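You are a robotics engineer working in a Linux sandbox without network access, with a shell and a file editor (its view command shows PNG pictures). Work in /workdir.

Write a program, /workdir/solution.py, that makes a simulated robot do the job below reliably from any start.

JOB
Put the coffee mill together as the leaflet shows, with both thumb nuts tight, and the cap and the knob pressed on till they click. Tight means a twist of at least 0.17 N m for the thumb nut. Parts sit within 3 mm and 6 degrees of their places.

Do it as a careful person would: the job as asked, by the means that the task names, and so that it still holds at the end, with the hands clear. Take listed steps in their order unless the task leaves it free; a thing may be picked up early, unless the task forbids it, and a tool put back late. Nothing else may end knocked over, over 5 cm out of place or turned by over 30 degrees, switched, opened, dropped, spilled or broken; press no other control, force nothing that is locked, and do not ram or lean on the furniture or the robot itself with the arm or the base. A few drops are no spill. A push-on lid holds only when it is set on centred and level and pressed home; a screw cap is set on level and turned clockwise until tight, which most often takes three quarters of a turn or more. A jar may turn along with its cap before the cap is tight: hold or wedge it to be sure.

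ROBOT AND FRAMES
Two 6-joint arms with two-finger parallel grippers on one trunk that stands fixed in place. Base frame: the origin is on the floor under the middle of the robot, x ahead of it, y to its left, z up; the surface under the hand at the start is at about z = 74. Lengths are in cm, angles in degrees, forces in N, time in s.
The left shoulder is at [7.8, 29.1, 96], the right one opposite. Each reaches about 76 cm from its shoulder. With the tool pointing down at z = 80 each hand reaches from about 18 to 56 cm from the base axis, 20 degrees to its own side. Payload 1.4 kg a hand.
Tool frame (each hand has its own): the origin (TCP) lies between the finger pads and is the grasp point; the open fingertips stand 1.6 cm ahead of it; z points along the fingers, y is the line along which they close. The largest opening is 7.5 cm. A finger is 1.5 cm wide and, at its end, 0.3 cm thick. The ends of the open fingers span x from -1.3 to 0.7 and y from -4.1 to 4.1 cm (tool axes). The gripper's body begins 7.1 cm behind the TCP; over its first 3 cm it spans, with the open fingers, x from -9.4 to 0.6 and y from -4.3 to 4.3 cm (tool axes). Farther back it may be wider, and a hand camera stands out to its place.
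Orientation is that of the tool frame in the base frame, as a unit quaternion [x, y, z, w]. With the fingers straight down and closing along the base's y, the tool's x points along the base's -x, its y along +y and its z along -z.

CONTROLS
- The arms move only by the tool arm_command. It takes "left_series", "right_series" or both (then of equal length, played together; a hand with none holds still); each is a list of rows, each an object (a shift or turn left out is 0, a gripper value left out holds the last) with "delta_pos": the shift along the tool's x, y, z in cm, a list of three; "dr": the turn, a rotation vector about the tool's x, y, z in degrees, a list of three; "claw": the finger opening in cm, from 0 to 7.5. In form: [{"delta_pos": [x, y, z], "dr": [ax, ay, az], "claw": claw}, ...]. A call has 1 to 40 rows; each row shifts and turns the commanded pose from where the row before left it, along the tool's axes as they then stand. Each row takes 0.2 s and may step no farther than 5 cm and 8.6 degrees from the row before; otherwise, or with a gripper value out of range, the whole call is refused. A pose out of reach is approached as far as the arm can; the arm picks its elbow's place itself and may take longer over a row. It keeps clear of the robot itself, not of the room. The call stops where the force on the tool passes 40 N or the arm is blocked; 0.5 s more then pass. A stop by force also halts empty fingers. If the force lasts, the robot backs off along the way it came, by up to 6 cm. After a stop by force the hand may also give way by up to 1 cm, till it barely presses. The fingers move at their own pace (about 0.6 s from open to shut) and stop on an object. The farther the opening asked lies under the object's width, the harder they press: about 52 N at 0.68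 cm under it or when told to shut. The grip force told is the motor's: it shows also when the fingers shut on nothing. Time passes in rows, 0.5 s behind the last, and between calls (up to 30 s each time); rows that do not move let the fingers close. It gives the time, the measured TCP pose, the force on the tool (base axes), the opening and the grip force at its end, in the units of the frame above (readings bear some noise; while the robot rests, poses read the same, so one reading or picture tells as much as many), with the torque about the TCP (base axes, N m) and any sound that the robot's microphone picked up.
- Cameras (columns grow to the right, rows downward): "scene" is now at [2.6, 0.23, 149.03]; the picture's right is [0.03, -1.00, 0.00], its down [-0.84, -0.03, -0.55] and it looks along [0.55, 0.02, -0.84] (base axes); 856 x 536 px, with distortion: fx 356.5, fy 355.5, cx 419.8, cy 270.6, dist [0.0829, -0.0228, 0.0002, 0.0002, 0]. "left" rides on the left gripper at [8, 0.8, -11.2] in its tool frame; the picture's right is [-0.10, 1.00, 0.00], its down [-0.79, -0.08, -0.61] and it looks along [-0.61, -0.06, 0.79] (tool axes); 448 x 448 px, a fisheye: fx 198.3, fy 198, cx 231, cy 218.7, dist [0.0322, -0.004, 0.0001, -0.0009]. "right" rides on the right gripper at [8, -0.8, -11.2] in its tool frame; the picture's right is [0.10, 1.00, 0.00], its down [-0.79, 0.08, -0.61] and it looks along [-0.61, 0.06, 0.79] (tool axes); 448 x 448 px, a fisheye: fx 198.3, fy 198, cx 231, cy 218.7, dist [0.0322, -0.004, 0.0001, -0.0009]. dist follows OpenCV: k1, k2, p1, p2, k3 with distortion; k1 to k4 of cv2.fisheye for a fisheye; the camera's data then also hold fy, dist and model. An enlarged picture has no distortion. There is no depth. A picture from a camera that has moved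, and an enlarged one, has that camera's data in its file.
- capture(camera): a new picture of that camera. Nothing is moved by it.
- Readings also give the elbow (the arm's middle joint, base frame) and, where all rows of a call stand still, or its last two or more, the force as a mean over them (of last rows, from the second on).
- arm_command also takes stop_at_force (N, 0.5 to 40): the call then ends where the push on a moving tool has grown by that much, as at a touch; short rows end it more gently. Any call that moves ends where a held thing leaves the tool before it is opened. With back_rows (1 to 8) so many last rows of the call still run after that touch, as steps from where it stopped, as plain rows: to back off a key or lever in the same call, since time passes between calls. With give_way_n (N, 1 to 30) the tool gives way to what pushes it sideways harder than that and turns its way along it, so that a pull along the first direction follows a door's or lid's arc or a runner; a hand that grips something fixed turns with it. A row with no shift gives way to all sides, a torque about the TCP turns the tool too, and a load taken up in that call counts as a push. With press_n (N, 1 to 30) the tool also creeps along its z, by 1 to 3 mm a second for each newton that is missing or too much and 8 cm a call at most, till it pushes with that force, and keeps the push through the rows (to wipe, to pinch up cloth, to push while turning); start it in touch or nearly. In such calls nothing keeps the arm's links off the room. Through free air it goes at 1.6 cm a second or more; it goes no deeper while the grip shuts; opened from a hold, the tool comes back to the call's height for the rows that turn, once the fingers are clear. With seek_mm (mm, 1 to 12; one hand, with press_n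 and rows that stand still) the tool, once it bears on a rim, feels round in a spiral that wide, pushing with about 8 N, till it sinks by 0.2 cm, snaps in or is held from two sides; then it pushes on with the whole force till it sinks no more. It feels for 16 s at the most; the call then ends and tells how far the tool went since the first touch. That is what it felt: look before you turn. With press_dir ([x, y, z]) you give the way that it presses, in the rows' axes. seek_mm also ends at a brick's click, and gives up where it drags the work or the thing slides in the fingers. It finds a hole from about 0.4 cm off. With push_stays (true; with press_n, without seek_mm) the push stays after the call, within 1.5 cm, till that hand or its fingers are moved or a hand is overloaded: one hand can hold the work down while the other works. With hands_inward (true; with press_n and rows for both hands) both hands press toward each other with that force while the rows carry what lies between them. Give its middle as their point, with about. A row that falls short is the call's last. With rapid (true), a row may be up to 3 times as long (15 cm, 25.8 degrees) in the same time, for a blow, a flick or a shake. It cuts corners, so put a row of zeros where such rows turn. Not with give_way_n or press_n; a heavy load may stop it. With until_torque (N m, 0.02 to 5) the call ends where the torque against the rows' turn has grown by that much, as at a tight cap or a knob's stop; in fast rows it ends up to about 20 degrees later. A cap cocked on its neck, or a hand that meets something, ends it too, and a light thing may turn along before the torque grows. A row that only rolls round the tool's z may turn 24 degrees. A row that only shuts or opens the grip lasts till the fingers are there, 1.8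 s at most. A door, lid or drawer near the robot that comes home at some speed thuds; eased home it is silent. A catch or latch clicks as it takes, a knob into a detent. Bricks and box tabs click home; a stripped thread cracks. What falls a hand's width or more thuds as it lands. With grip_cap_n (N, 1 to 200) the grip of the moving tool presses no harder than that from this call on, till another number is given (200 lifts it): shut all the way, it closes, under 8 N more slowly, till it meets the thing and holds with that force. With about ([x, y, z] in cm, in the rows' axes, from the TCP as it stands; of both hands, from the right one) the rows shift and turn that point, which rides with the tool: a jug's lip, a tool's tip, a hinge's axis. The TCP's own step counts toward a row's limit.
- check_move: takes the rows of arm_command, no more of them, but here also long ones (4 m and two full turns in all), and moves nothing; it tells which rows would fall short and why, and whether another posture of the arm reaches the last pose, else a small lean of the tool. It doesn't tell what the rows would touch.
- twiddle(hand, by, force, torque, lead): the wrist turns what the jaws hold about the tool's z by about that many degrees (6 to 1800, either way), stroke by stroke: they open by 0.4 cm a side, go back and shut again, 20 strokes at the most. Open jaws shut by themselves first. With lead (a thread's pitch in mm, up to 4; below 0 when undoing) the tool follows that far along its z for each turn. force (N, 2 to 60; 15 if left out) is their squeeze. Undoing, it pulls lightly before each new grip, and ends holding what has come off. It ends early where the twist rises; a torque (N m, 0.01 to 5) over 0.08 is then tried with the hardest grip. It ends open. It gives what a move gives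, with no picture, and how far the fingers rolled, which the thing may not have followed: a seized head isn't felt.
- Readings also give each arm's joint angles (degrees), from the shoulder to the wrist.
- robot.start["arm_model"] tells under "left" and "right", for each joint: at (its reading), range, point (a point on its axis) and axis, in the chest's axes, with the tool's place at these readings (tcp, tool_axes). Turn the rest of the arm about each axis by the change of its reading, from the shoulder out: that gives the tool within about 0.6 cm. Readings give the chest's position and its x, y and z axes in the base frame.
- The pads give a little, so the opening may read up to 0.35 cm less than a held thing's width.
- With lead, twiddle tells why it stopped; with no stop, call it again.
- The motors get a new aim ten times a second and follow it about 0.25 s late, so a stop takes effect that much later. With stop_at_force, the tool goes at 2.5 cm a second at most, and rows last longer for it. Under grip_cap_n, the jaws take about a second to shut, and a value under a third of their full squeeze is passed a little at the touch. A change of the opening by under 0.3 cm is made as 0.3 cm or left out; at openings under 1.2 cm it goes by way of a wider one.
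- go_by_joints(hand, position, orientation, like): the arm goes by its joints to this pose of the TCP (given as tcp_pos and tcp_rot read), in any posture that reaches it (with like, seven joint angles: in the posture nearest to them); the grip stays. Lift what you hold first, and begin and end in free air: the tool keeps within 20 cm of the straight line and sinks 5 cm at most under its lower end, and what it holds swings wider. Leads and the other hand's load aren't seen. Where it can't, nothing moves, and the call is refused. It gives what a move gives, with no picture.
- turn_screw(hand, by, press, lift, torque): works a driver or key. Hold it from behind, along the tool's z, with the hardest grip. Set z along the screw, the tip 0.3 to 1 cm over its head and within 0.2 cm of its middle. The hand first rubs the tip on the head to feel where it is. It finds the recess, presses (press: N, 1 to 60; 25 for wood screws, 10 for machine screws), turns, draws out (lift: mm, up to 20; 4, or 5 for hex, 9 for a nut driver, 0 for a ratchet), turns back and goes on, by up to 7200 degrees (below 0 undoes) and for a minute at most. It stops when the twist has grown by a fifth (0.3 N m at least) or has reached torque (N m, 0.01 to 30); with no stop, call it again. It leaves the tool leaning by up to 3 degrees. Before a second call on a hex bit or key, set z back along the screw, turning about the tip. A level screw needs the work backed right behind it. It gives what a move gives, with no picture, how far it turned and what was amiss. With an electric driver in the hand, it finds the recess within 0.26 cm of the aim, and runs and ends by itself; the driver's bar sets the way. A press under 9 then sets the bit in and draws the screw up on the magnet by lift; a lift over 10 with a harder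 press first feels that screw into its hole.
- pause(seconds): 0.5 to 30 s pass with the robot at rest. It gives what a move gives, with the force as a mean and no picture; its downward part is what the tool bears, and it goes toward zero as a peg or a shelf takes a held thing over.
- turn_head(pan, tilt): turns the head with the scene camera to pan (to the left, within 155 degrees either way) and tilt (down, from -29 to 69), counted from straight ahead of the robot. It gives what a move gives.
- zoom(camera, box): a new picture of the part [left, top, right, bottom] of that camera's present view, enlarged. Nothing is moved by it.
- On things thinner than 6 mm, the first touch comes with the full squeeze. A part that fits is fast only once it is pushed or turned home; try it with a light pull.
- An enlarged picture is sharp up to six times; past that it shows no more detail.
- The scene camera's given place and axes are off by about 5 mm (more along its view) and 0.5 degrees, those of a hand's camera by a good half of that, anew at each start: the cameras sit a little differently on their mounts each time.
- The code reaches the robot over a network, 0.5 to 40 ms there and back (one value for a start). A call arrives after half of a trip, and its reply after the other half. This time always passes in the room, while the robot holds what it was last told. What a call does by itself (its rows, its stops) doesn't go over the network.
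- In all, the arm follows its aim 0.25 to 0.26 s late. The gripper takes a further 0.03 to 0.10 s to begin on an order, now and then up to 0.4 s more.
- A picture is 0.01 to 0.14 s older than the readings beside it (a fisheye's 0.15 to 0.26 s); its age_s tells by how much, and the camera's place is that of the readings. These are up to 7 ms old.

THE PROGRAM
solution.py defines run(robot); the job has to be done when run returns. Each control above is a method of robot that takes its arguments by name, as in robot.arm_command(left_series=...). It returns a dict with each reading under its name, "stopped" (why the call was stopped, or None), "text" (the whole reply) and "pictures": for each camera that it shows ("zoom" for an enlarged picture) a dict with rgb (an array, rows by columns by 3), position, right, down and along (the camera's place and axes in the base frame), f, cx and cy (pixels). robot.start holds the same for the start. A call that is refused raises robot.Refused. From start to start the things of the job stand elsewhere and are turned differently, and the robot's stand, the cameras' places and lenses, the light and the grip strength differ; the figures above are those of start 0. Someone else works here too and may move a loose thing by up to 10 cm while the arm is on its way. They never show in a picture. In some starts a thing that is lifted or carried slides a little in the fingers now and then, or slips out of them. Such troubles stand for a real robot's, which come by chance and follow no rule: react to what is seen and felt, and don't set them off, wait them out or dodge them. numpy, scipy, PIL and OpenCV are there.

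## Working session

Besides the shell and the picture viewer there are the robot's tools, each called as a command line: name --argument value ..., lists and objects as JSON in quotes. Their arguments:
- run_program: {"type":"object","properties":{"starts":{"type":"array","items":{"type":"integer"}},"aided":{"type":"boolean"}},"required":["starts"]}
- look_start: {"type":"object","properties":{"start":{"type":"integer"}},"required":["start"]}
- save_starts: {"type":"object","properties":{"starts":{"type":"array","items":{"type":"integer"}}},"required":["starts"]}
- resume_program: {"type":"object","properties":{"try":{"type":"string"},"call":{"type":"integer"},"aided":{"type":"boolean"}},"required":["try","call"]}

Start 0 reads:
t: 0.0
left_tcp_pos: [29.64, 15.73, 100.11]
left_tcp_rot: [0.001, 1.0, 0.003, 0.004]
left_contact_force: [-0.5, 0.9, 0.0]
left_wrist_torque: [0.01, -0.01, 0.0]
left_grip_width: 7.5
left_grip_force: 0.1
left_joint angles: [27.2, 9.2, 0.0, 89.8, 80.7, 90.4, 27.2]
left_elbow: [11.5, 27.2, 122.09]
right_tcp_pos: [31.38, -11.83, 100.14]
right_tcp_rot: [0.0, 1.0, -0.001, 0.005]
right_contact_force: [-0.2, 0.3, -1.3]
right_wrist_torque: [0.0, -0.03, 0.03]
right_grip_width: 7.5
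right_grip_force: 0.1
right_joint angles: [31.6, 16.8, 0.0, 80.3, 82.4, 90.4, 31.5]
right_elbow: [14.21, -25.01, 121.3]
chest position: [0.0, -0.0, 95.99]
chest axes: [[1.0, -0.0004, 0.0], [0.0004, 1.0, 0.0], [0.0, 0.0, 1.0]]
head pan, tilt: [1.8, 56.8]
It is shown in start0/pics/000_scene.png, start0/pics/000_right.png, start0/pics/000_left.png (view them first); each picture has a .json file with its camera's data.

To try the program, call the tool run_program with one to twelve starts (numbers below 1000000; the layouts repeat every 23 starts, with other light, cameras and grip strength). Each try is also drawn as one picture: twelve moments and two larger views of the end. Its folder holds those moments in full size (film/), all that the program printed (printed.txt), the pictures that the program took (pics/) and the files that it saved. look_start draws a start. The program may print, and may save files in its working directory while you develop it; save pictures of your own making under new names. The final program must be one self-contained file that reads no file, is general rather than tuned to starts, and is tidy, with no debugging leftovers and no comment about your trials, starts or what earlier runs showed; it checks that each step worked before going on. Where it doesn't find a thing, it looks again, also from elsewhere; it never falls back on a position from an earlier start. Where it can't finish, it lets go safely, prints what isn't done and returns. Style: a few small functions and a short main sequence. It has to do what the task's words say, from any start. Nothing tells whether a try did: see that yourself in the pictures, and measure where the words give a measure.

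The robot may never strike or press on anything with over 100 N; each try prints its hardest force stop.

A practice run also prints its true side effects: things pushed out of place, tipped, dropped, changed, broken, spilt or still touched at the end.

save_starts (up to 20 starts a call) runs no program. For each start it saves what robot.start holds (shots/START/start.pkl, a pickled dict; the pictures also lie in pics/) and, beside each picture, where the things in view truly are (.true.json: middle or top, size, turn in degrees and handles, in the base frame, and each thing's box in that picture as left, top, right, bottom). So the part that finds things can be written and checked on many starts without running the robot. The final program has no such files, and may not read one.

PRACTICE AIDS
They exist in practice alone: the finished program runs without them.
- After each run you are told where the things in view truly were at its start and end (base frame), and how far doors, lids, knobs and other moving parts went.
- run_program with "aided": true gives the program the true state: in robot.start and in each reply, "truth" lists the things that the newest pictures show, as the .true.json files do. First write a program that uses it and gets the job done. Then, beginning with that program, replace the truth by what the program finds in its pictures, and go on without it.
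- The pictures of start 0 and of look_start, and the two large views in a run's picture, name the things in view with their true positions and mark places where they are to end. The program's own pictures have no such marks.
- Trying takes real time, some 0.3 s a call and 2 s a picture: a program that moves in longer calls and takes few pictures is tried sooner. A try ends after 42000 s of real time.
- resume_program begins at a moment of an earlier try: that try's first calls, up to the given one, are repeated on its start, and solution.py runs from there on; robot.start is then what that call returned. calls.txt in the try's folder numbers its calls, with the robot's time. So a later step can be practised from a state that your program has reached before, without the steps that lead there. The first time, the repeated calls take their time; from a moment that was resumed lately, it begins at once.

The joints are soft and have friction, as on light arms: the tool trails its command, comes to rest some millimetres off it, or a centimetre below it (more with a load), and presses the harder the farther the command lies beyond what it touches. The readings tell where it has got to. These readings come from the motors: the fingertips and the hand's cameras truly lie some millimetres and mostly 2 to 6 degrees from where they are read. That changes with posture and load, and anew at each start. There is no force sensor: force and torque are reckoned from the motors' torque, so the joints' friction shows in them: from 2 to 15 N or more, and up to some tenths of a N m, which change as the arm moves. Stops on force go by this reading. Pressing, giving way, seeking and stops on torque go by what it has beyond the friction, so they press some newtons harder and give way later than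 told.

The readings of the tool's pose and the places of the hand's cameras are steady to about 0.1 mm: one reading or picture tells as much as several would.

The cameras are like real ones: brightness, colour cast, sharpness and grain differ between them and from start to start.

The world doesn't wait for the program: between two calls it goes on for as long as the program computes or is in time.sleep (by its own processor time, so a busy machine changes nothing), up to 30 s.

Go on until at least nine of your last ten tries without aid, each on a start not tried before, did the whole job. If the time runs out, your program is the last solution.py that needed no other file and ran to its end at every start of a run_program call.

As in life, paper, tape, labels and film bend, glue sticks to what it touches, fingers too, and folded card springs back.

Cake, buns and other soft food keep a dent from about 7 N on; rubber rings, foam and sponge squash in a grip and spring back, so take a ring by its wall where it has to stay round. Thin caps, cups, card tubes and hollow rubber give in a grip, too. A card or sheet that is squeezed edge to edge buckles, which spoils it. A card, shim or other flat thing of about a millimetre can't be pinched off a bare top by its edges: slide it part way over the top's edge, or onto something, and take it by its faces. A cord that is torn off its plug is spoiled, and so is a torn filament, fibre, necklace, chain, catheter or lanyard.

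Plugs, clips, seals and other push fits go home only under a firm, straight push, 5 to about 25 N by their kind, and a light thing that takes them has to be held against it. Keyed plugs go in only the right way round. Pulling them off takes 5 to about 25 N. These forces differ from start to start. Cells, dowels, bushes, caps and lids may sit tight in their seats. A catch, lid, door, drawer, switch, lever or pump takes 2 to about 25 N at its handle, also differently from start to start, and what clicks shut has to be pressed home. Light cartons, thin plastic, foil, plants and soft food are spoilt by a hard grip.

```bash
cd /workdir; ls -laR . | head -50; cat start0/pics/*.json; nproc; free -g; python3 -c "import cv2, numpy, scipy; print(cv2.__version__, numpy.__version__, scipy.__version__)"; pip list 2>/dev/null
```

```text
.:
total 16
drwxr-xr-x  4 agent agent 4096 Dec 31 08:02 .
drwxr-xr-x 22 root  root  4096 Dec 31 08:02 ..
drwxr-xr-x  2 agent agent 4096 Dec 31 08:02 pics
drwxr-xr-x  3 agent agent 4096 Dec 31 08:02 start0

./pics:
total 8
drwxr-xr-x 2 agent agent 4096 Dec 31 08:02 .
drwxr-xr-x 4 agent agent 4096 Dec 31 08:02 ..

./start0:
total 12
drwxr-xr-x 3 agent agent 4096 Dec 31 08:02 .
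drwxr-xr-x 4 agent agent 4096 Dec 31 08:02 ..
drwxr-xr-x 2 agent agent 4096 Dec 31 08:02 pics

./start0/pics:
total 1184
drwxr-xr-x 2 agent agent   4096 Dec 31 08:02 .
drwxr-xr-x 3 agent agent   4096 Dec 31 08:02 ..
-rw-r--r-- 1 agent agent    272 Jan  1  1970 000_left.json
-rw-r--r-- 1 agent agent 262232 Jan  1  1970 000_left.png
-rw-r--r-- 1 agent agent    271 Jan  1  1970 000_right.json
-rw-r--r-- 1 agent agent 288810 Jan  1  1970 000_right.png
-rw-r--r-- 1 agent agent    271 Jan  1  1970 000_scene.json
-rw-r--r-- 1 agent agent 634092 Jan  1  1970 000_scene.png
{"position": [21.5, 16.57, 111.14], "right": [0.0969, 0.9953, 0.0055], "down": [0.7812, -0.0795, 0.6193], "along": [0.6168, -0.0558, -0.7851], "f": 198.3, "cx": 231.0, "cy": 218.7, "fy": 198.0, "dist": [0.0322, -0.004, 0.0001, -0.0009], "model": "fisheye", "age_s": 0.168}{"position": [23.16, -12.64, 111.14], "right": [-0.0991, 0.9951, -0.0021], "down": [0.7795, 0.079, 0.6214], "along": [0.6185, 0.06, -0.7835], "f": 198.3, "cx": 231.0, "cy": 218.7, "fy": 198.0, "dist": [0.0322, -0.004, 0.0001, -0.0009], "model": "fisheye", "age_s": 0.219}{"position": [2.6, 0.23, 149.03], "right": [0.0315, -0.9995, 0.0], "down": [-0.8368, -0.0264, -0.5469], "along": [0.5466, 0.0172, -0.8372], "f": 356.5, "cx": 419.8, "cy": 270.6, "fy": 355.5, "dist": [0.0829, -0.0228, 0.0002, 0.0002, 0], "model": "radial", "age_s": 0.048}2
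               total        used        free      shared  buff/cache   available
Mem:               3           0           3           0           0           3
Swap:              0           0           0
4.12.0 2.3.5 1.16.1
```

View /workdir/start0/pics/000_scene.png

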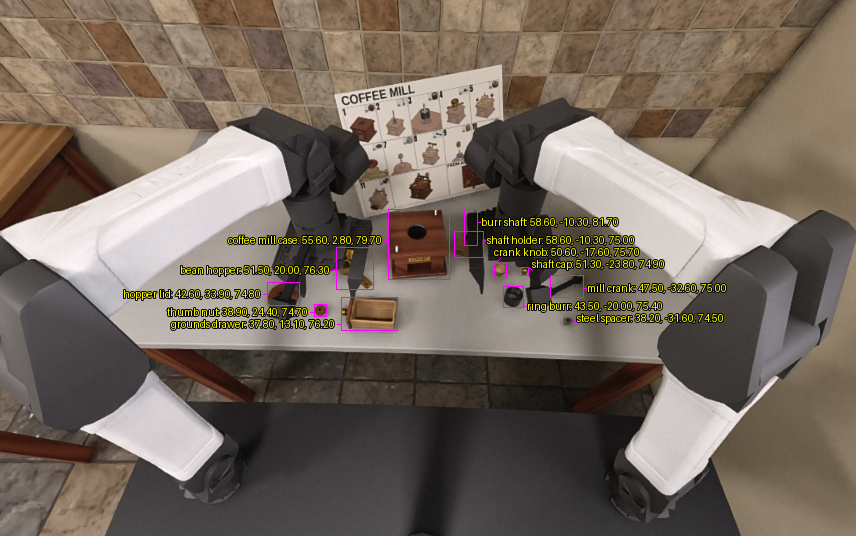

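View /workdir/start0/pics/000_right.png

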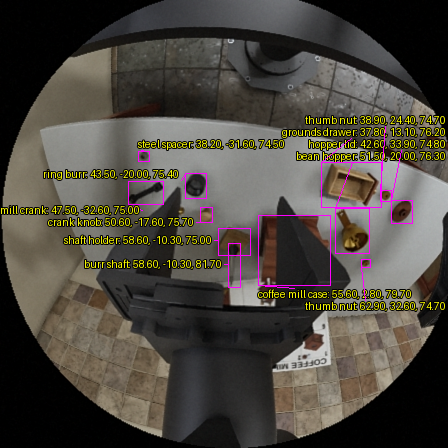

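View /workdir/start0/pics/000_left.png

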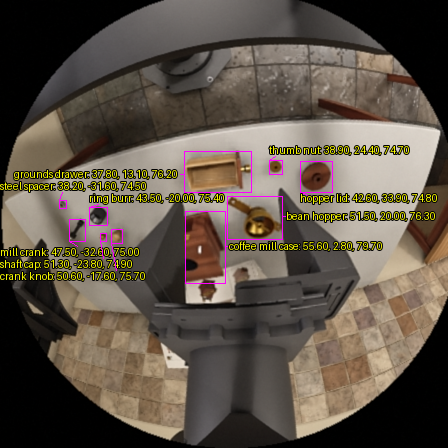

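```bash
cd /workdir; cat > solution.py <<'EOF'
import numpy as np
def run(robot):
    print({k: v for k, v in robot.start.items() if k not in ('pictures',)})
    print(dir(robot))
    r = robot.arm_command(left_series=[{"delta_pos":[0.8,2.5,-0.5]}]*10, right_series=[{"delta_pos":[0.8,-2.9,-0.5]}]*10)
    print(r['text']); print(r.keys(), r['pictures'].keys())
    r = robot.capture(camera="scene")
    print(r['text'])
    for box in ([325,55,515,225],[335,85,425,155],[410,70,505,145],[345,130,430,215],[420,120,510,200],[380,200,460,285],[325,235,405,335],[255,265,335,335],[440,200,540,290],[490,255,590,335]):
        r = robot.zoom(camera="scene", box=box)
        print(r['text'], {k:(v if k!='rgb' else v.shape) for k,v in r['pictures']['zoom'].items()})
EOF
```

```text
(no output)
```

run_program --starts '[0]' --aided true

```text
start 0: the program ran to its end; ended at 2 s after 12 calls; force stops 0; side effects: none; picture: runs/001_start0/film.png
truly, at the start (base frame, cm): coffee mill case middle [55.6, 2.8, 79.7], turned -83.0 degrees; burr shaft middle [58.6, -10.3, 81.7], turned -109.0 degrees; ring burr middle [43.5, -20.0, 75.4], turned -13.0 degrees; bean hopper middle [51.5, 20.0, 76.3], turned 2.0 degrees; hopper lid middle [42.6, 33.9, 74.8], turned -73.0 degrees; steel spacer middle [38.2, -31.6, 74.5], turned -56.0 degrees; mill crank middle [47.5, -32.6, 75.0], turned -61.0 degrees; grounds drawer middle [37.8, 13.1, 76.2], turned 178.0 degrees; thumb nut middle [62.9, 32.6, 74.7], turned 46.0 degrees; thumb nut middle [38.9, 24.4, 74.7], turned -173.0 degrees; shaft cap middle [51.3, -23.8, 74.9], turned -151.0 degrees; crank knob middle [50.6, -17.6, 75.7], turned -29.0 degrees; shaft holder middle [58.6, -10.3, 75.0], turned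 -109.0 degrees
truly, at the end (base frame, cm): coffee mill case middle [55.6, 2.8, 79.7], turned -83.0 degrees; burr shaft middle [58.6, -10.3, 81.7], turned -109.0 degrees; ring burr middle [43.5, -20.0, 75.4], turned -13.0 degrees; bean hopper middle [51.5, 20.0, 76.3], turned 2.0 degrees; hopper lid middle [42.6, 33.9, 74.8], turned -73.0 degrees; steel spacer middle [38.2, -31.6, 74.5], turned -56.0 degrees; mill crank middle [47.5, -32.6, 75.0], turned -61.0 degrees; grounds drawer middle [37.8, 13.1, 76.2], turned 178.0 degrees; thumb nut middle [62.9, 32.6, 74.7], turned 46.0 degrees; thumb nut middle [38.9, 24.4, 74.7], turned -173.0 degrees; shaft cap middle [51.3, -23.8, 74.9], turned -151.0 degrees; crank knob middle [50.6, -17.6, 75.7], turned -29.0 degrees
 2814.0, 'cx': 738.3, 'cy': 1440.7, 'age_s': 0.025, 'rgb': (537, 856, 3)}
7.41 times; it has an f, cx and cy of its own {'position': array([  2.6 ,   0.23, 149.03]), 'right': array([ 0.0319, -0.9995,  0.    ]), 'down': array([-0.8368, -0.0267, -0.5469]), 'along': array([ 0.5466,  0.0175, -0.8372]), 'f': 2640.4, 'cx': 152.7, 'cy': 1456.9, 'age_s': 0.022, 'rgb': (537, 856, 3)}
6.40 times; it has an f, cx and cy of its own {'position': array([  2.6 ,   0.23, 149.03]), 'right': array([ 0.0319, -0.9995,  0.    ]), 'down': array([-0.8368, -0.0267, -0.5469]), 'along': array([ 0.5466,  0.0174, -0.8372]), 'f': 2280.1, 'cx': 633.3, 'cy': 891.0, 'age_s': 0.029, 'rgb': (537, 856, 3)}
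6.81 times; it has an f, cx and cy of its own {'position': array([  2.6 ,   0.23, 149.03]), 'right': array([ 0.0319, -0.9995,  0.    ]), 'down': array([-0.8368, -0.0267, -0.5469]), 'along': array([ 0.5466,  0.0174, -0.8372]), 'f': 2427.6, 'cx': 122.8, 'cy': 1014.9, 'age_s': 0.025, 'rgb': (537, 856, 3)}
6.31 times; it has an f, cx and cy of its own {'position': array([  2.6 ,   0.23, 149.03]), 'right': array([ 0.0319, -0.9995,  0.    ]), 'down': array([-0.8368, -0.0267, -0.5469]), 'along': array([ 0.5466,  0.0174, -0.8372]), 'f': 2250.7, 'cx': 426.7, 'cy': 445.4, 'age_s': 0.022, 'rgb': (537, 856, 3)}
5.36 times; it has an f, cx and cy of its own {'position': array([  2.6 ,   0.23, 149.03]), 'right': array([ 0.0319, -0.9995,  0.    ]), 'down': array([-0.8368, -0.0267, -0.5469]), 'along': array([ 0.5466,  0.0174, -0.8372]), 'f': 1912.0, 'cx': 720.2, 'cy': 191.2, 'age_s': 0.042, 'rgb': (537, 856, 3)}
7.70 times; it has an f, cx and cy of its own {'position': array([  2.6 ,   0.23, 149.03]), 'right': array([ 0.0319, -0.9995,  0.    ]), 'down': array([-0.8368, -0.0267, -0.5469]), 'along': array([ 0.5466,  0.0174, -0.8372]), 'f': 2744.4, 'cx': 1376.4, 'cy': 42.8, 'age_s': 0.038, 'rgb': (537, 856, 3)}
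5.96 times; it has an f, cx and cy of its own {'position': array([  2.6 ,   0.23, 149.03]), 'right': array([ 0.0319, -0.9995,  0.    ]), 'down': array([-0.8368, -0.0267, -0.5469]), 'along': array([ 0.5466,  0.0174, -0.8372]), 'f': 2125.2, 'cx': 12.8, 'cy': 420.6, 'age_s': 0.035, 'rgb': (537, 856, 3)}
6.72 times; it has an f, cx and cy of its own {'position': array([  2.6 ,   0.23, 149.03]), 'right': array([ 0.0319, -0.9995,  0.    ]), 'down': array([-0.8368, -0.0267, -0.5469]), 'along': array([ 0.5466,  0.0175, -0.8372]), 'f': 2396.6, 'cx': -368.9, 'cy': 104.8, 'age_s': 0.031, 'rgb': (537, 856, 3)}
```

```bash
cd /workdir; ls -R runs/001_start0; cat runs/001_start0/printed.txt | head -c 14000; cat runs/001_start0/calls.txt
```

```text
runs/001_start0:
calls.txt
film
film.png
pics
printed.txt
solution.py

runs/001_start0/film:
00_0s.png
01_0s.png
02_0s.png
03_2s.png
04_2s.png
05_2s.png
06_2s.png
07_2s.png
08_2s.png
09_2s.png
10_2s.png
11_2s.png

runs/001_start0/pics:
000_left.json
000_left.png
000_right.json
000_right.png
000_scene.json
000_scene.png
002_scene.json
002_scene.png
003_zoom.json
003_zoom.png
004_zoom.json
004_zoom.png
005_zoom.json
005_zoom.png
006_zoom.json
006_zoom.png
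007_zoom.json
007_zoom.png
008_zoom.json
008_zoom.png
009_zoom.json
009_zoom.png
010_zoom.json
010_zoom.png
011_zoom.json
011_zoom.png
012_zoom.json
012_zoom.png
{'stopped': None, 'text': 't: 0.0\nleft_tcp_pos: [29.64, 15.73, 100.11]\nleft_tcp_rot: [0.001, 1.0, 0.003, 0.004]\nleft_contact_force: [-0.5, 0.9, 0.0]\nleft_wrist_torque: [0.01, -0.01, 0.0]\nleft_grip_width: 7.5\nleft_grip_force: 0.1\nleft_joint angles: [27.2, 9.2, 0.0, 89.8, 80.7, 90.4, 27.2]\nleft_elbow: [11.5, 27.2, 122.09]\nright_tcp_pos: [31.38, -11.83, 100.14]\nright_tcp_rot: [0.0, 1.0, -0.001, 0.005]\nright_contact_force: [-0.2, 0.3, -1.3]\nright_wrist_torque: [0.0, -0.03, 0.03]\nright_grip_width: 7.5\nright_grip_force: 0.1\nright_joint angles: [31.6, 16.8, 0.0, 80.3, 82.4, 90.4, 31.5]\nright_elbow: [14.21, -25.01, 121.3]\nchest position: [0.0, -0.0, 95.99]\nchest axes: [[1.0, -0.0004, 0.0], [0.0004, 1.0, 0.0], [0.0, 0.0, 1.0]]\nhead pan, tilt: [1.8, 56.8]', 't': 0.0, 'left_tcp_pos': [29.64, 15.73, 100.11], 'left_tcp_rot': [0.001, 1.0, 0.003, 0.004], 'left_contact_force': [-0.5, 0.9, 0.0], 'left_wrist_torque': [0.01, -0.01, 0.0], 'left_grip_width': 7.5, 'left_grip_force': 0.1, 'left_joint angles': [27.2, 9.2, 0.0, 89.8, 80.7, 90.4, 27.2], 'left_elbow': [11.5, 27.2, 122.09], 'right_tcp_pos': [31.38, -11.83, 100.14], 'right_tcp_rot': [0.0, 1.0, -0.001, 0.005], 'right_contact_force': [-0.2, 0.3, -1.3], 'right_wrist_torque': [0.0, -0.03, 0.03], 'right_grip_width': 7.5, 'right_grip_force': 0.1, 'right_joint angles': [31.6, 16.8, 0.0, 80.3, 82.4, 90.4, 31.5], 'right_elbow': [14.21, -25.01, 121.3], 'chest position': [0.0, -0.0, 95.99], 'chest axes': [[1.0, -0.0004, 0.0], [0.0004, 1.0, 0.0], [0.0, 0.0, 1.0]], 'head pan, tilt': [1.8, 56.8], 'truth': [{'name': 'coffee mill case', 'centre': [55.6, 2.8, 79.7], 'size':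 [13.6, 13.6, 11.5], 'yaw': -83.0, 'tilt': 0, 'foot_top_z': [74.0, 85.5]}, {'name': 'burr shaft', 'centre': [58.6, -10.3, 81.7], 'size': [2.6, 2.6, 13.4], 'yaw': -109.0, 'tilt': 0, 'foot_top_z': [75.0, 88.4]}, {'name': 'ring burr', 'centre': [43.5, -20.0, 75.4], 'size': [4.1, 4.1, 2.8], 'yaw': -13.0, 'tilt': 0, 'foot_top_z': [74.0, 76.8]}, {'name': 'bean hopper', 'centre': [51.5, 20.0, 76.3], 'size': [13.1, 13.1, 4.6], 'yaw': 2.0, 'tilt': 0, 'foot_top_z': [74.0, 78.6]}, {'name': 'hopper lid', 'centre': [42.6, 33.9, 74.8], 'size': [7.2, 6.8, 1.7], 'yaw': -73.0, 'tilt': 0, 'foot_top_z': [74.0, 75.7]}, {'name': 'steel spacer', 'centre': [38.2, -31.6, 74.5], 'size': [1.8, 1.8, 1.0], 'yaw': -56.0, 'tilt': 0, 'foot_top_z': [74.0, 75.0]}, {'name': 'mill crank', 'centre': [47.5, -32.6, 75.0], 'size': [10.2, 2.2, 2.1], 'yaw': -61.0, 'tilt': 0, 'foot_top_z': [74.0, 76.1]}, {'name': 'grounds drawer', 'centre': [37.8, 13.1, 76.2], 'size': [6.4, 12.2, 4.4], 'yaw': 178.0, 'tilt': 0, 'foot_top_z': [74.0, 78.4]}, {'name': 'thumb nut', 'centre': [62.9, 32.6, 74.7], 'size': [2.4, 2.4, 1.4], 'yaw': 46.0, 'tilt': 0, 'foot_top_z': [74.0, 75.4]}, {'name': 'thumb nut', 'centre': [38.9, 24.4, 74.7], 'size': [2.4, 2.4, 1.4], 'yaw': -173.0, 'tilt': 0, 'foot_top_z': [74.0, 75.4]}, {'name': 'shaft cap', 'centre': [51.3, -23.8, 74.9], 'size': [1.6, 1.6, 1.8], 'yaw': -151.0, 'tilt': 0, 'foot_top_z': [74.0, 75.8]}, {'name': 'crank knob', 'centre': [50.6, -17.6, 75.7], 'size': [2.9, 2.9, 3.4], 'yaw': -29.0, 'tilt': 0, 'foot_top_z': [74.0, 77.4]}, {'name': 'shaft holder', 'centre': [58.6, -10.3, 75.0], 'size': [6.0, 6.0, 2.0], 'yaw': -109.0, 'tilt': 0, 'foot_top_z': [74.0, 76.0]}], 'arm_model': {'left': {'at': [27.21, 9.15, 0.0, 89.79, 80.74, 90.44, 27.16], 'range': [[-148.0, 173.0], [-88.0, 118.0], [0.0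, 0.0], [2.0, 175.0], [-88.0, 88.0], [2.0, 178.0], [-118.0, 118.0]], 'point': [[6.0, 30.0, -4.09], [7.78, 29.08, 0.0], [7.78, 29.08, 0.0], [11.51, 27.16, 26.06], [33.87, 15.67, 28.18], [37.42, 13.85, 20.8], [33.93, 15.67, 17.25]], 'axis': [[0.0, 0.0, -1.0], [0.4572, 0.8894, 0.0], [0.0, 0.0, 0.0], [0.4572, 0.8894, 0.0], [0.4572, 0.8894, 0.0], [0.8894, -0.4572, 0.0054], [-0.0084, -0.0044, 1.0]], 'slides': [False, False, False, False, False, False, False], 'tcp': [29.64, 15.73, 4.11], 'tool_axes': [[-1.0, 0.0009, -0.0084], [0.0008, 1.0, 0.0044], [0.0084, 0.0044, -1.0]]}, 'right': {'at': [31.58, 16.82, 0.0, 80.27, 82.44, 90.38, 31.54], 'range': [[-148.0, 173.0], [-88.0, 118.0], [0.0, 0.0], [2.0, 175.0], [-88.0, 88.0], [2.0, 178.0], [-118.0, 118.0]], 'point': [[6.0, -30.0, -4.09], [7.7, -28.95, 0.0], [7.7, -28.95, 0.0], [14.21, -24.95, 25.27], [35.55, -11.83, 28.2], [38.97, -9.73, 20.84], [35.64, -11.81, 17.27]], 'axis': [[0.0, 0.0, 1.0], [-0.5236, 0.8519, 0.0], [0.0, 0.0, 0.0], [-0.5236, 0.8519, 0.0], [-0.5236, 0.8519, 0.0], [-0.8519, -0.5236, -0.0083], [0.0105, -0.0013, -0.9999]], 'slides': [False, False, False, False, False, False, False], 'tcp': [31.38, -11.83, 4.13], 'tool_axes': [[-0.9999, -0.0007, -0.0105], [-0.0007, 1.0, -0.0013], [0.0105, -0.0013, -0.9999]]}}}
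['Refused', '__class__', '__copy__', '__deepcopy__', '__delattr__', '__dict__', '__dir__', '__doc__', '__eq__', '__firstlineno__', '__format__', '__ge__', '__getattr__', '__getattribute__', '__getstate__', '__gt__', '__hash__', '__init__', '__init_subclass__', '__le__', '__lt__', '__module__', '__ne__', '__new__', '__reduce__', '__reduce_ex__', '__repr__', '__setattr__', '__sizeof__', '__static_attributes__', '__str__', '__subclasshook__', '__weakref__', '_answer', '_n', 'start']
t: 1.9
left_tcp_pos: [24.57, 32.56, 103.27]
left_tcp_rot: [0.0, 1.0, 0.008, 0.007]
left_contact_force: [3.3, -0.5, 2.7]
left_wrist_torque: [0.01, -0.03, 0.09]
left_grip_width: 7.5
left_grip_force: 0.1
left_joint angles: [-5.8, -8.6, 0.0, 100.3, 87.4, 90.8, -5.8]
left_elbow: [4.1, 29.79, 122.1]
left hand out of reach, approached as far as the arm can: row 7 (row 7: joint 4 at its end (1 is at the shoulder); short by 0.9 cm and 0.0 degrees)
right_tcp_pos: [25.99, -32.21, 103.51]
right_tcp_rot: [0.0, 1.0, -0.006, 0.006]
right_contact_force: [0.8, 0.4, -0.6]
right_wrist_torque: [-0.06, -0.12, -0.02]
right_grip_width: 7.5
right_grip_force: 0.0
right_joint angles: [-4.8, -5.4, 0.0, 97.0, 87.7, 90.6, -4.8]
right_elbow: [5.49, -29.99, 122.31]
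left joints allow a turn about the tool's z of: [40.0, -50.0]
right joints allow a turn about the tool's z of: [30.0, -20.0]
chest position: [0.0, -0.0, 95.99]
chest axes: [[1.0, 0.0, 0.0], [0.0, 1.0, 0.0], [0.0, 0.0, 1.0]]
head pan, tilt: [1.8, 56.8]
dict_keys(['stopped', 'text', 't', 'left_tcp_pos', 'left_tcp_rot', 'left_contact_force', 'left_wrist_torque', 'left_grip_width', 'left_grip_force', 'left_joint angles', 'left_elbow', 'left hand out of reach, approached as far as the arm can', 'right_tcp_pos', 'right_tcp_rot', 'right_contact_force', 'right_wrist_torque', 'right_grip_width', 'right_grip_force', 'right_joint angles', 'right_elbow', "left joints allow a turn about the tool's z of", "right joints allow a turn about the tool's z of", 'chest position', 'chest axes', 'head pan, tilt', 'truth', 'pictures']) dict_keys([])
taken
3.24 times; it has an f, cx and cy of its own {'position': array([  2.59,   0.23, 149.03]), 'right': array([ 0.0319, -0.9995,  0.    ]), 'down': array([-0.8367, -0.0267, -0.5469]), 'along': array([ 0.5467,  0.0174, -0.8372]), 'f': 1156.8, 'cx': 427.3, 'cy': 683.8, 'age_s': 0.029, 'rgb': (537, 856, 3)}
7.89 times; it has an f, cx and cy of its own {'position': array([  2.6 ,   0.23, 149.03]), 'right': array([ 0.0319, -0.9995,  0.    ]), 'down': array([-0.8368, -0.0267, -0.5469]), 'along': array([ 0.5466,  0.0175, -0.8372]), 'f': 2814.0, 'cx': 738.3, 'cy': 1440.7, 'age_s': 0.025, 'rgb': (537, 856, 3)}
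7.41 times; it has an f, cx and cy of its own {'position': array([  2.6 ,   0.23, 149.03]), 'right': array([ 0.0319, -0.9995,  0.    ]), 'down': array([-0.8368, -0.0267, -0.5469]), 'along': array([ 0.5466,  0.0175, -0.8372]), 'f': 2640.4, 'cx': 152.7, 'cy': 1456.9, 'age_s': 0.022, 'rgb': (537, 856, 3)}
6.40 times; it has an f, cx and cy of its own {'position': array([  2.6 ,   0.23, 149.03]), 'right': array([ 0.0319, -0.9995,  0.    ]), 'down': array([-0.8368, -0.0267, -0.5469]), 'along': array([ 0.5466,  0.0174, -0.8372]), 'f': 2280.1, 'cx': 633.3, 'cy': 891.0, 'age_s': 0.029, 'rgb': (537, 856, 3)}
6.81 times; it has an f, cx and cy of its own {'position': array([  2.6 ,   0.23, 149.03]), 'right': array([ 0.0319, -0.9995,  0.    ]), 'down': array([-0.8368, -0.0267, -0.5469]), 'along': array([ 0.5466,  0.0174, -0.8372]), 'f': 2427.6, 'cx': 122.8, 'cy': 1014.9, 'age_s': 0.025, 'rgb': (537, 856, 3)}
6.31 times; it has an f, cx and cy of its own {'position': array([  2.6 ,   0.23, 149.03]), 'right': array([ 0.0319, -0.9995,  0.    ]), 'down': array([-0.8368, -0.0267, -0.5469]), 'along': array([ 0.5466,  0.0174, -0.8372]), 'f': 2250.7, 'cx': 426.7, 'cy': 445.4, 'age_s': 0.022, 'rgb': (537, 856, 3)}
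5.36 times; it has an f, cx and cy of its own {'position': array([  2.6 ,   0.23, 149.03]), 'right': array([ 0.0319, -0.9995,  0.    ]), 'down': array([-0.8368, -0.0267, -0.5469]), 'along': array([ 0.5466,  0.0174, -0.8372]), 'f': 1912.0, 'cx': 720.2, 'cy': 191.2, 'age_s': 0.042, 'rgb': (537, 856, 3)}
7.70 times; it has an f, cx and cy of its own {'position': array([  2.6 ,   0.23, 149.03]), 'right': array([ 0.0319, -0.9995,  0.    ]), 'down': array([-0.8368, -0.0267, -0.5469]), 'along': array([ 0.5466,  0.0174, -0.8372]), 'f': 2744.4, 'cx': 1376.4, 'cy': 42.8, 'age_s': 0.038, 'rgb': (537, 856, 3)}
5.96 times; it has an f, cx and cy of its own {'position': array([  2.6 ,   0.23, 149.03]), 'right': array([ 0.0319, -0.9995,  0.    ]), 'down': array([-0.8368, -0.0267, -0.5469]), 'along': array([ 0.5466,  0.0174, -0.8372]), 'f': 2125.2, 'cx': 12.8, 'cy': 420.6, 'age_s': 0.035, 'rgb': (537, 856, 3)}
6.72 times; it has an f, cx and cy of its own {'position': array([  2.6 ,   0.23, 149.03]), 'right': array([ 0.0319, -0.9995,  0.    ]), 'down': array([-0.8368, -0.0267, -0.5469]), 'along': array([ 0.5466,  0.0175, -0.8372]), 'f': 2396.6, 'cx': -368.9, 'cy': 104.8, 'age_s': 0.031, 'rgb': (537, 856, 3)}
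1 1.9 s arm_command
2 2.0 s capture
3 2.0 s zoom
4 2.0 s zoom
5 2.0 s zoom
6 2.1 s zoom
7 2.1 s zoom
8 2.1 s zoom
9 2.2 s zoom
10 2.2 s zoom
11 2.2 s zoom
12 2.3 s zoom
```

View /workdir/runs/001_start0/film.png

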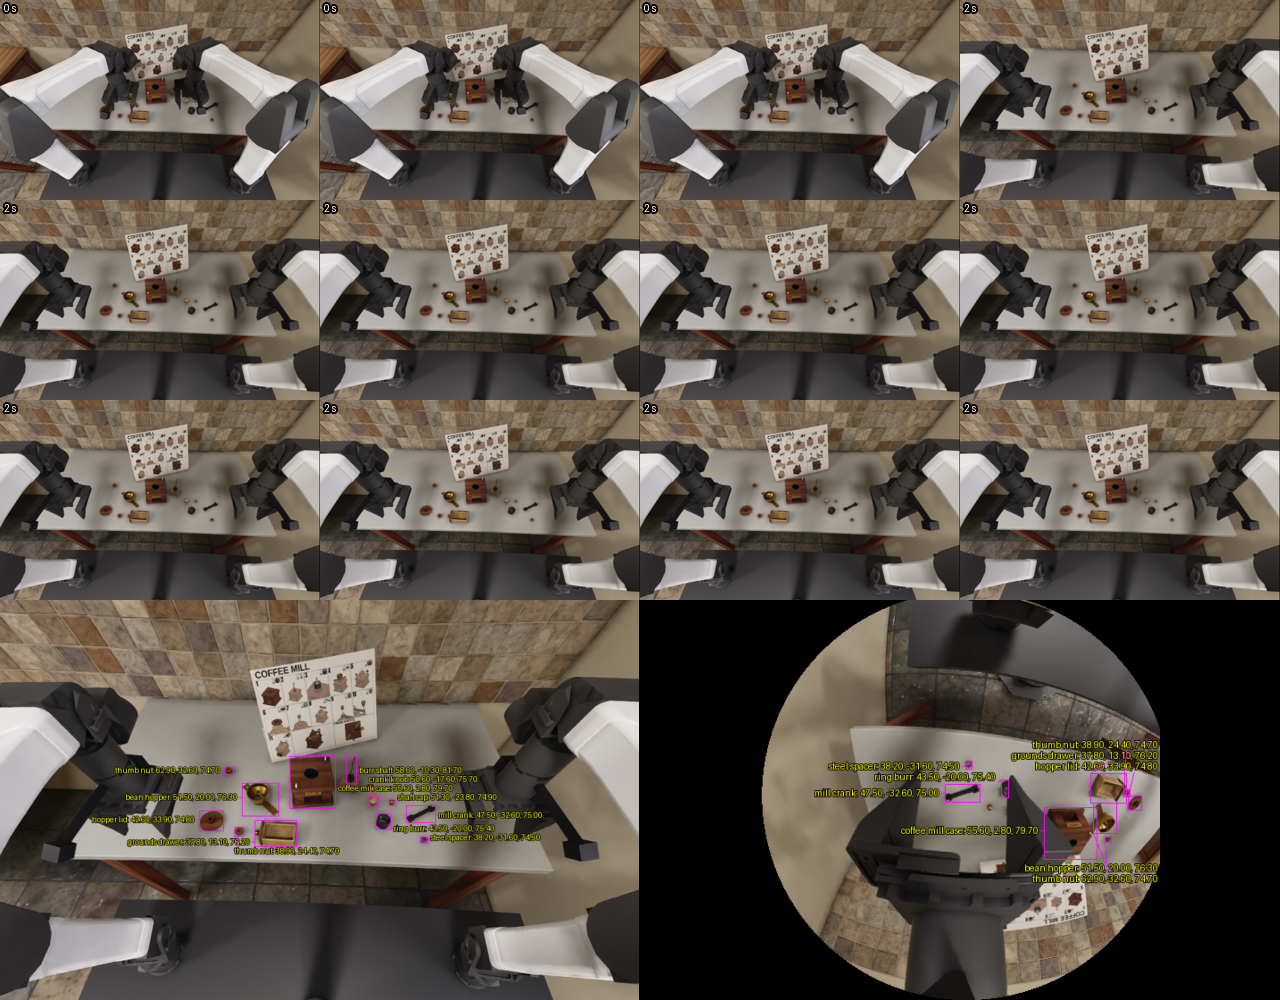

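View /workdir/runs/001_start0/pics/003_zoom.png

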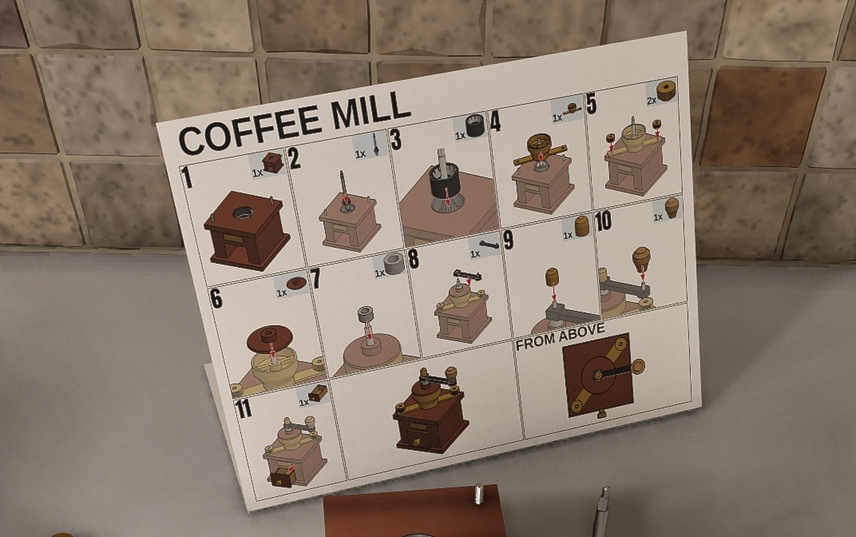

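View /workdir/runs/001_start0/pics/004_zoom.png

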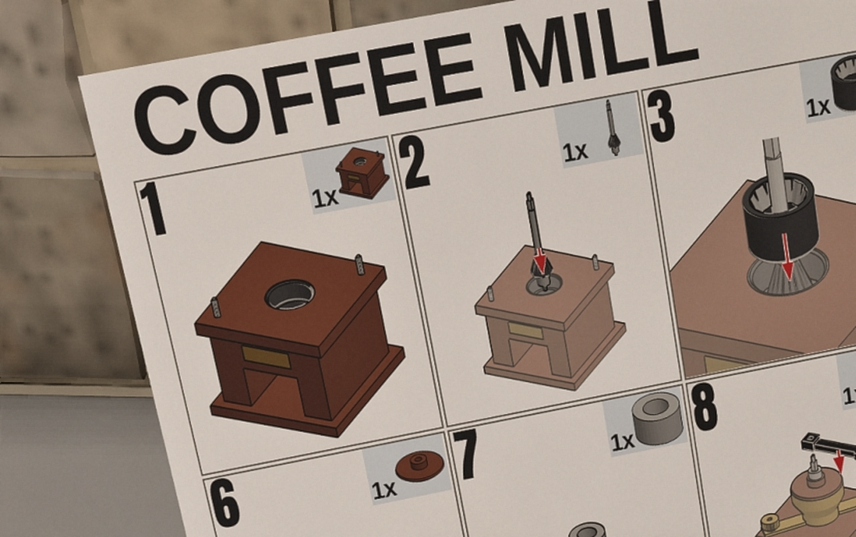

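View /workdir/runs/001_start0/pics/005_zoom.png

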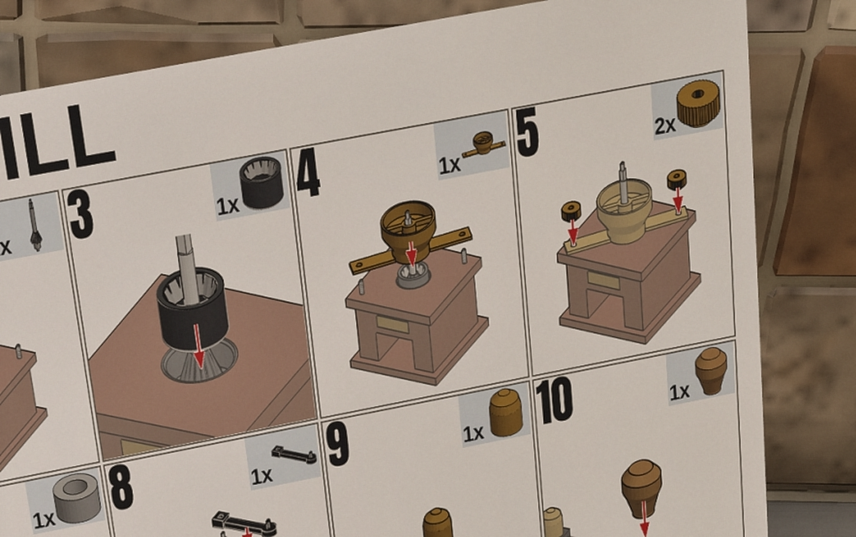

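View /workdir/runs/001_start0/pics/006_zoom.png

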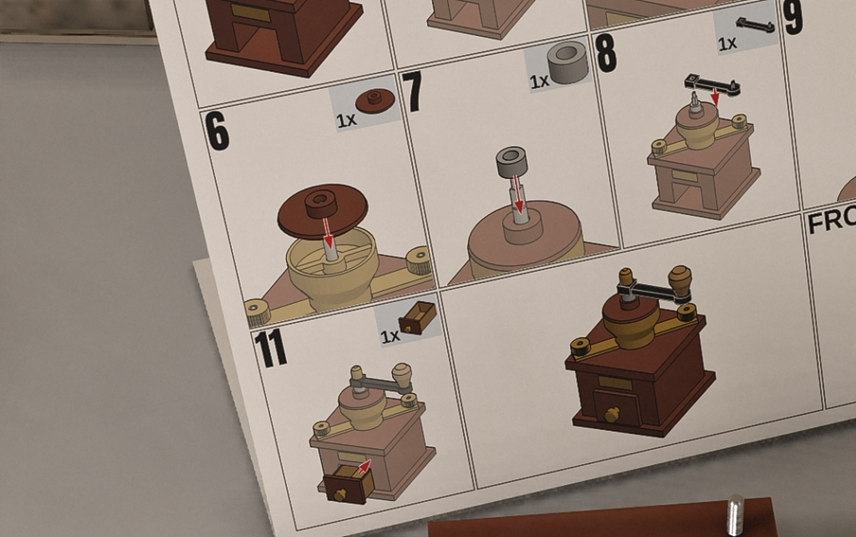

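View /workdir/runs/001_start0/pics/007_zoom.png

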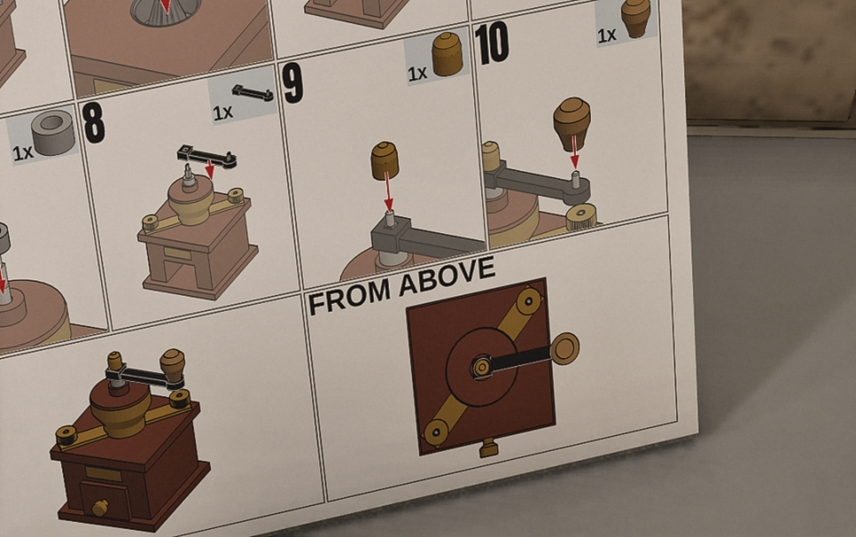

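View /workdir/runs/001_start0/pics/008_zoom.png

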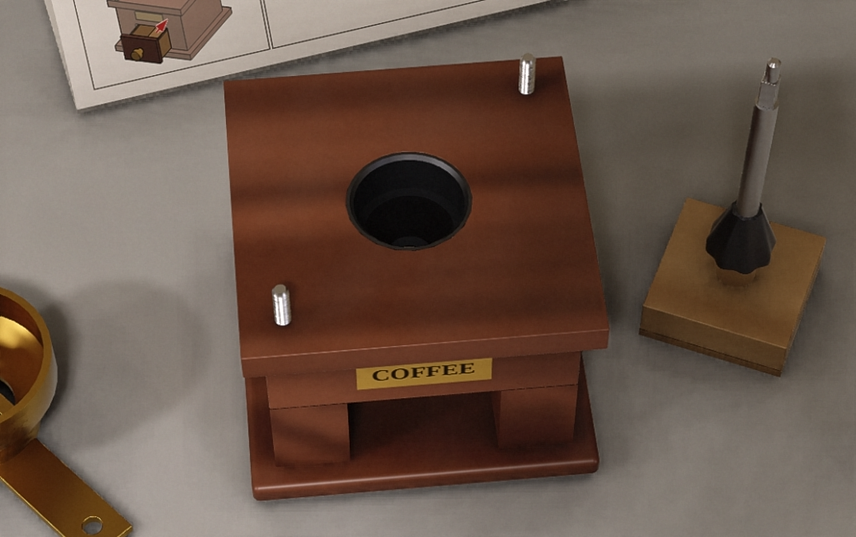

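View /workdir/runs/001_start0/pics/009_zoom.png

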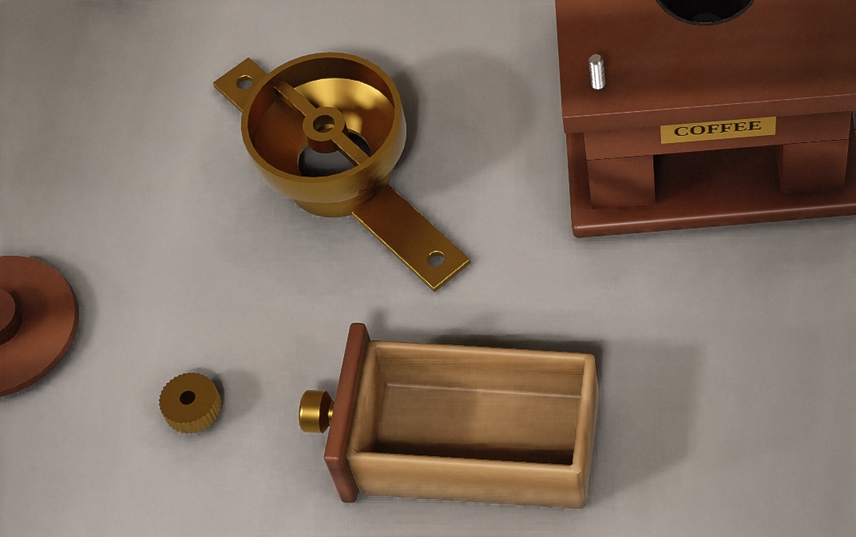

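View /workdir/runs/001_start0/pics/011_zoom.png

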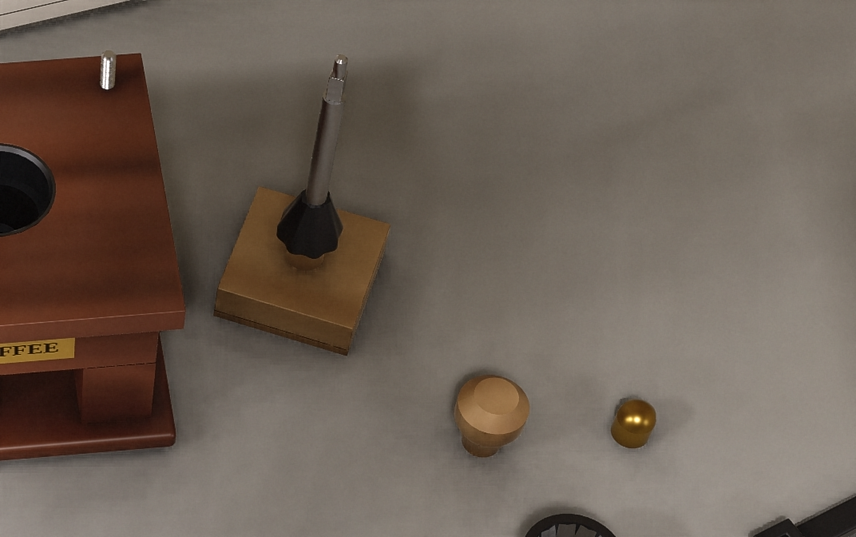

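View /workdir/runs/001_start0/pics/012_zoom.png

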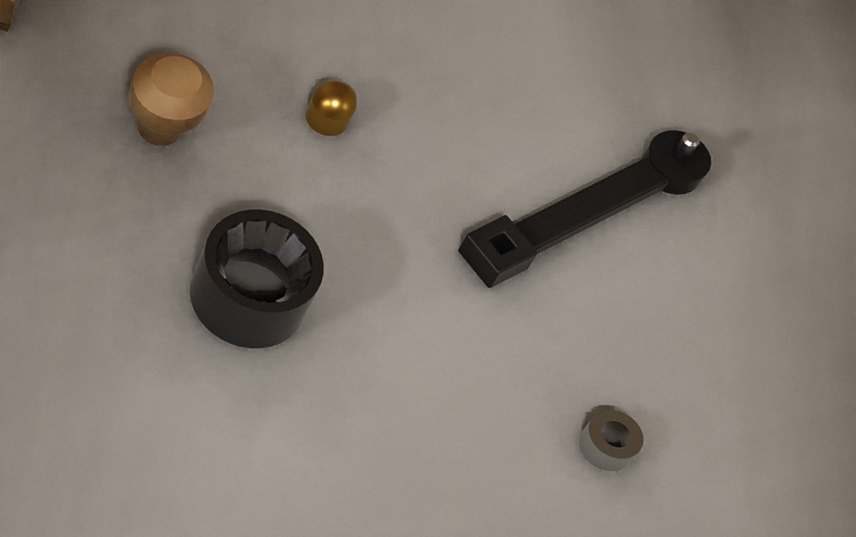

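```bash
cd /workdir; ls
```

```text
pics
runs
solution.py
start0
```

save_starts --starts '[0,1,2,3,4,5,6,7,8,9,10,11,12,23,24,25,46,47]'

```text
shots/0: start.pkl, pics/000_scene.true.json, pics/000_right.true.json, pics/000_left.true.json
shots/1: start.pkl, pics/000_scene.true.json, pics/000_right.true.json, pics/000_left.true.json
shots/2: start.pkl, pics/000_scene.true.json, pics/000_right.true.json, pics/000_left.true.json
shots/3: start.pkl, pics/000_scene.true.json, pics/000_right.true.json, pics/000_left.true.json
shots/4: start.pkl, pics/000_scene.true.json, pics/000_right.true.json, pics/000_left.true.json
shots/5: start.pkl, pics/000_scene.true.json, pics/000_right.true.json, pics/000_left.true.json
shots/6: start.pkl, pics/000_scene.true.json, pics/000_right.true.json, pics/000_left.true.json
shots/7: start.pkl, pics/000_scene.true.json, pics/000_right.true.json, pics/000_left.true.json
shots/8: start.pkl, pics/000_scene.true.json, pics/000_right.true.json, pics/000_left.true.json
shots/9: start.pkl, pics/000_scene.true.json, pics/000_right.true.json, pics/000_left.true.json
shots/10: start.pkl, pics/000_scene.true.json, pics/000_right.true.json, pics/000_left.true.json
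shots/11: start.pkl, pics/000_scene.true.json, pics/000_right.true.json, pics/000_left.true.json
shots/12: start.pkl, pics/000_scene.true.json, pics/000_right.true.json, pics/000_left.true.json
shots/23: start.pkl, pics/000_scene.true.json, pics/000_right.true.json, pics/000_left.true.json
shots/24: start.pkl, pics/000_scene.true.json, pics/000_right.true.json, pics/000_left.true.json
shots/25: start.pkl, pics/000_scene.true.json, pics/000_right.true.json, pics/000_left.true.json
shots/46: start.pkl, pics/000_scene.true.json, pics/000_right.true.json, pics/000_left.true.json
shots/47: start.pkl, pics/000_scene.true.json, pics/000_right.true.json, pics/000_left.true.json
```

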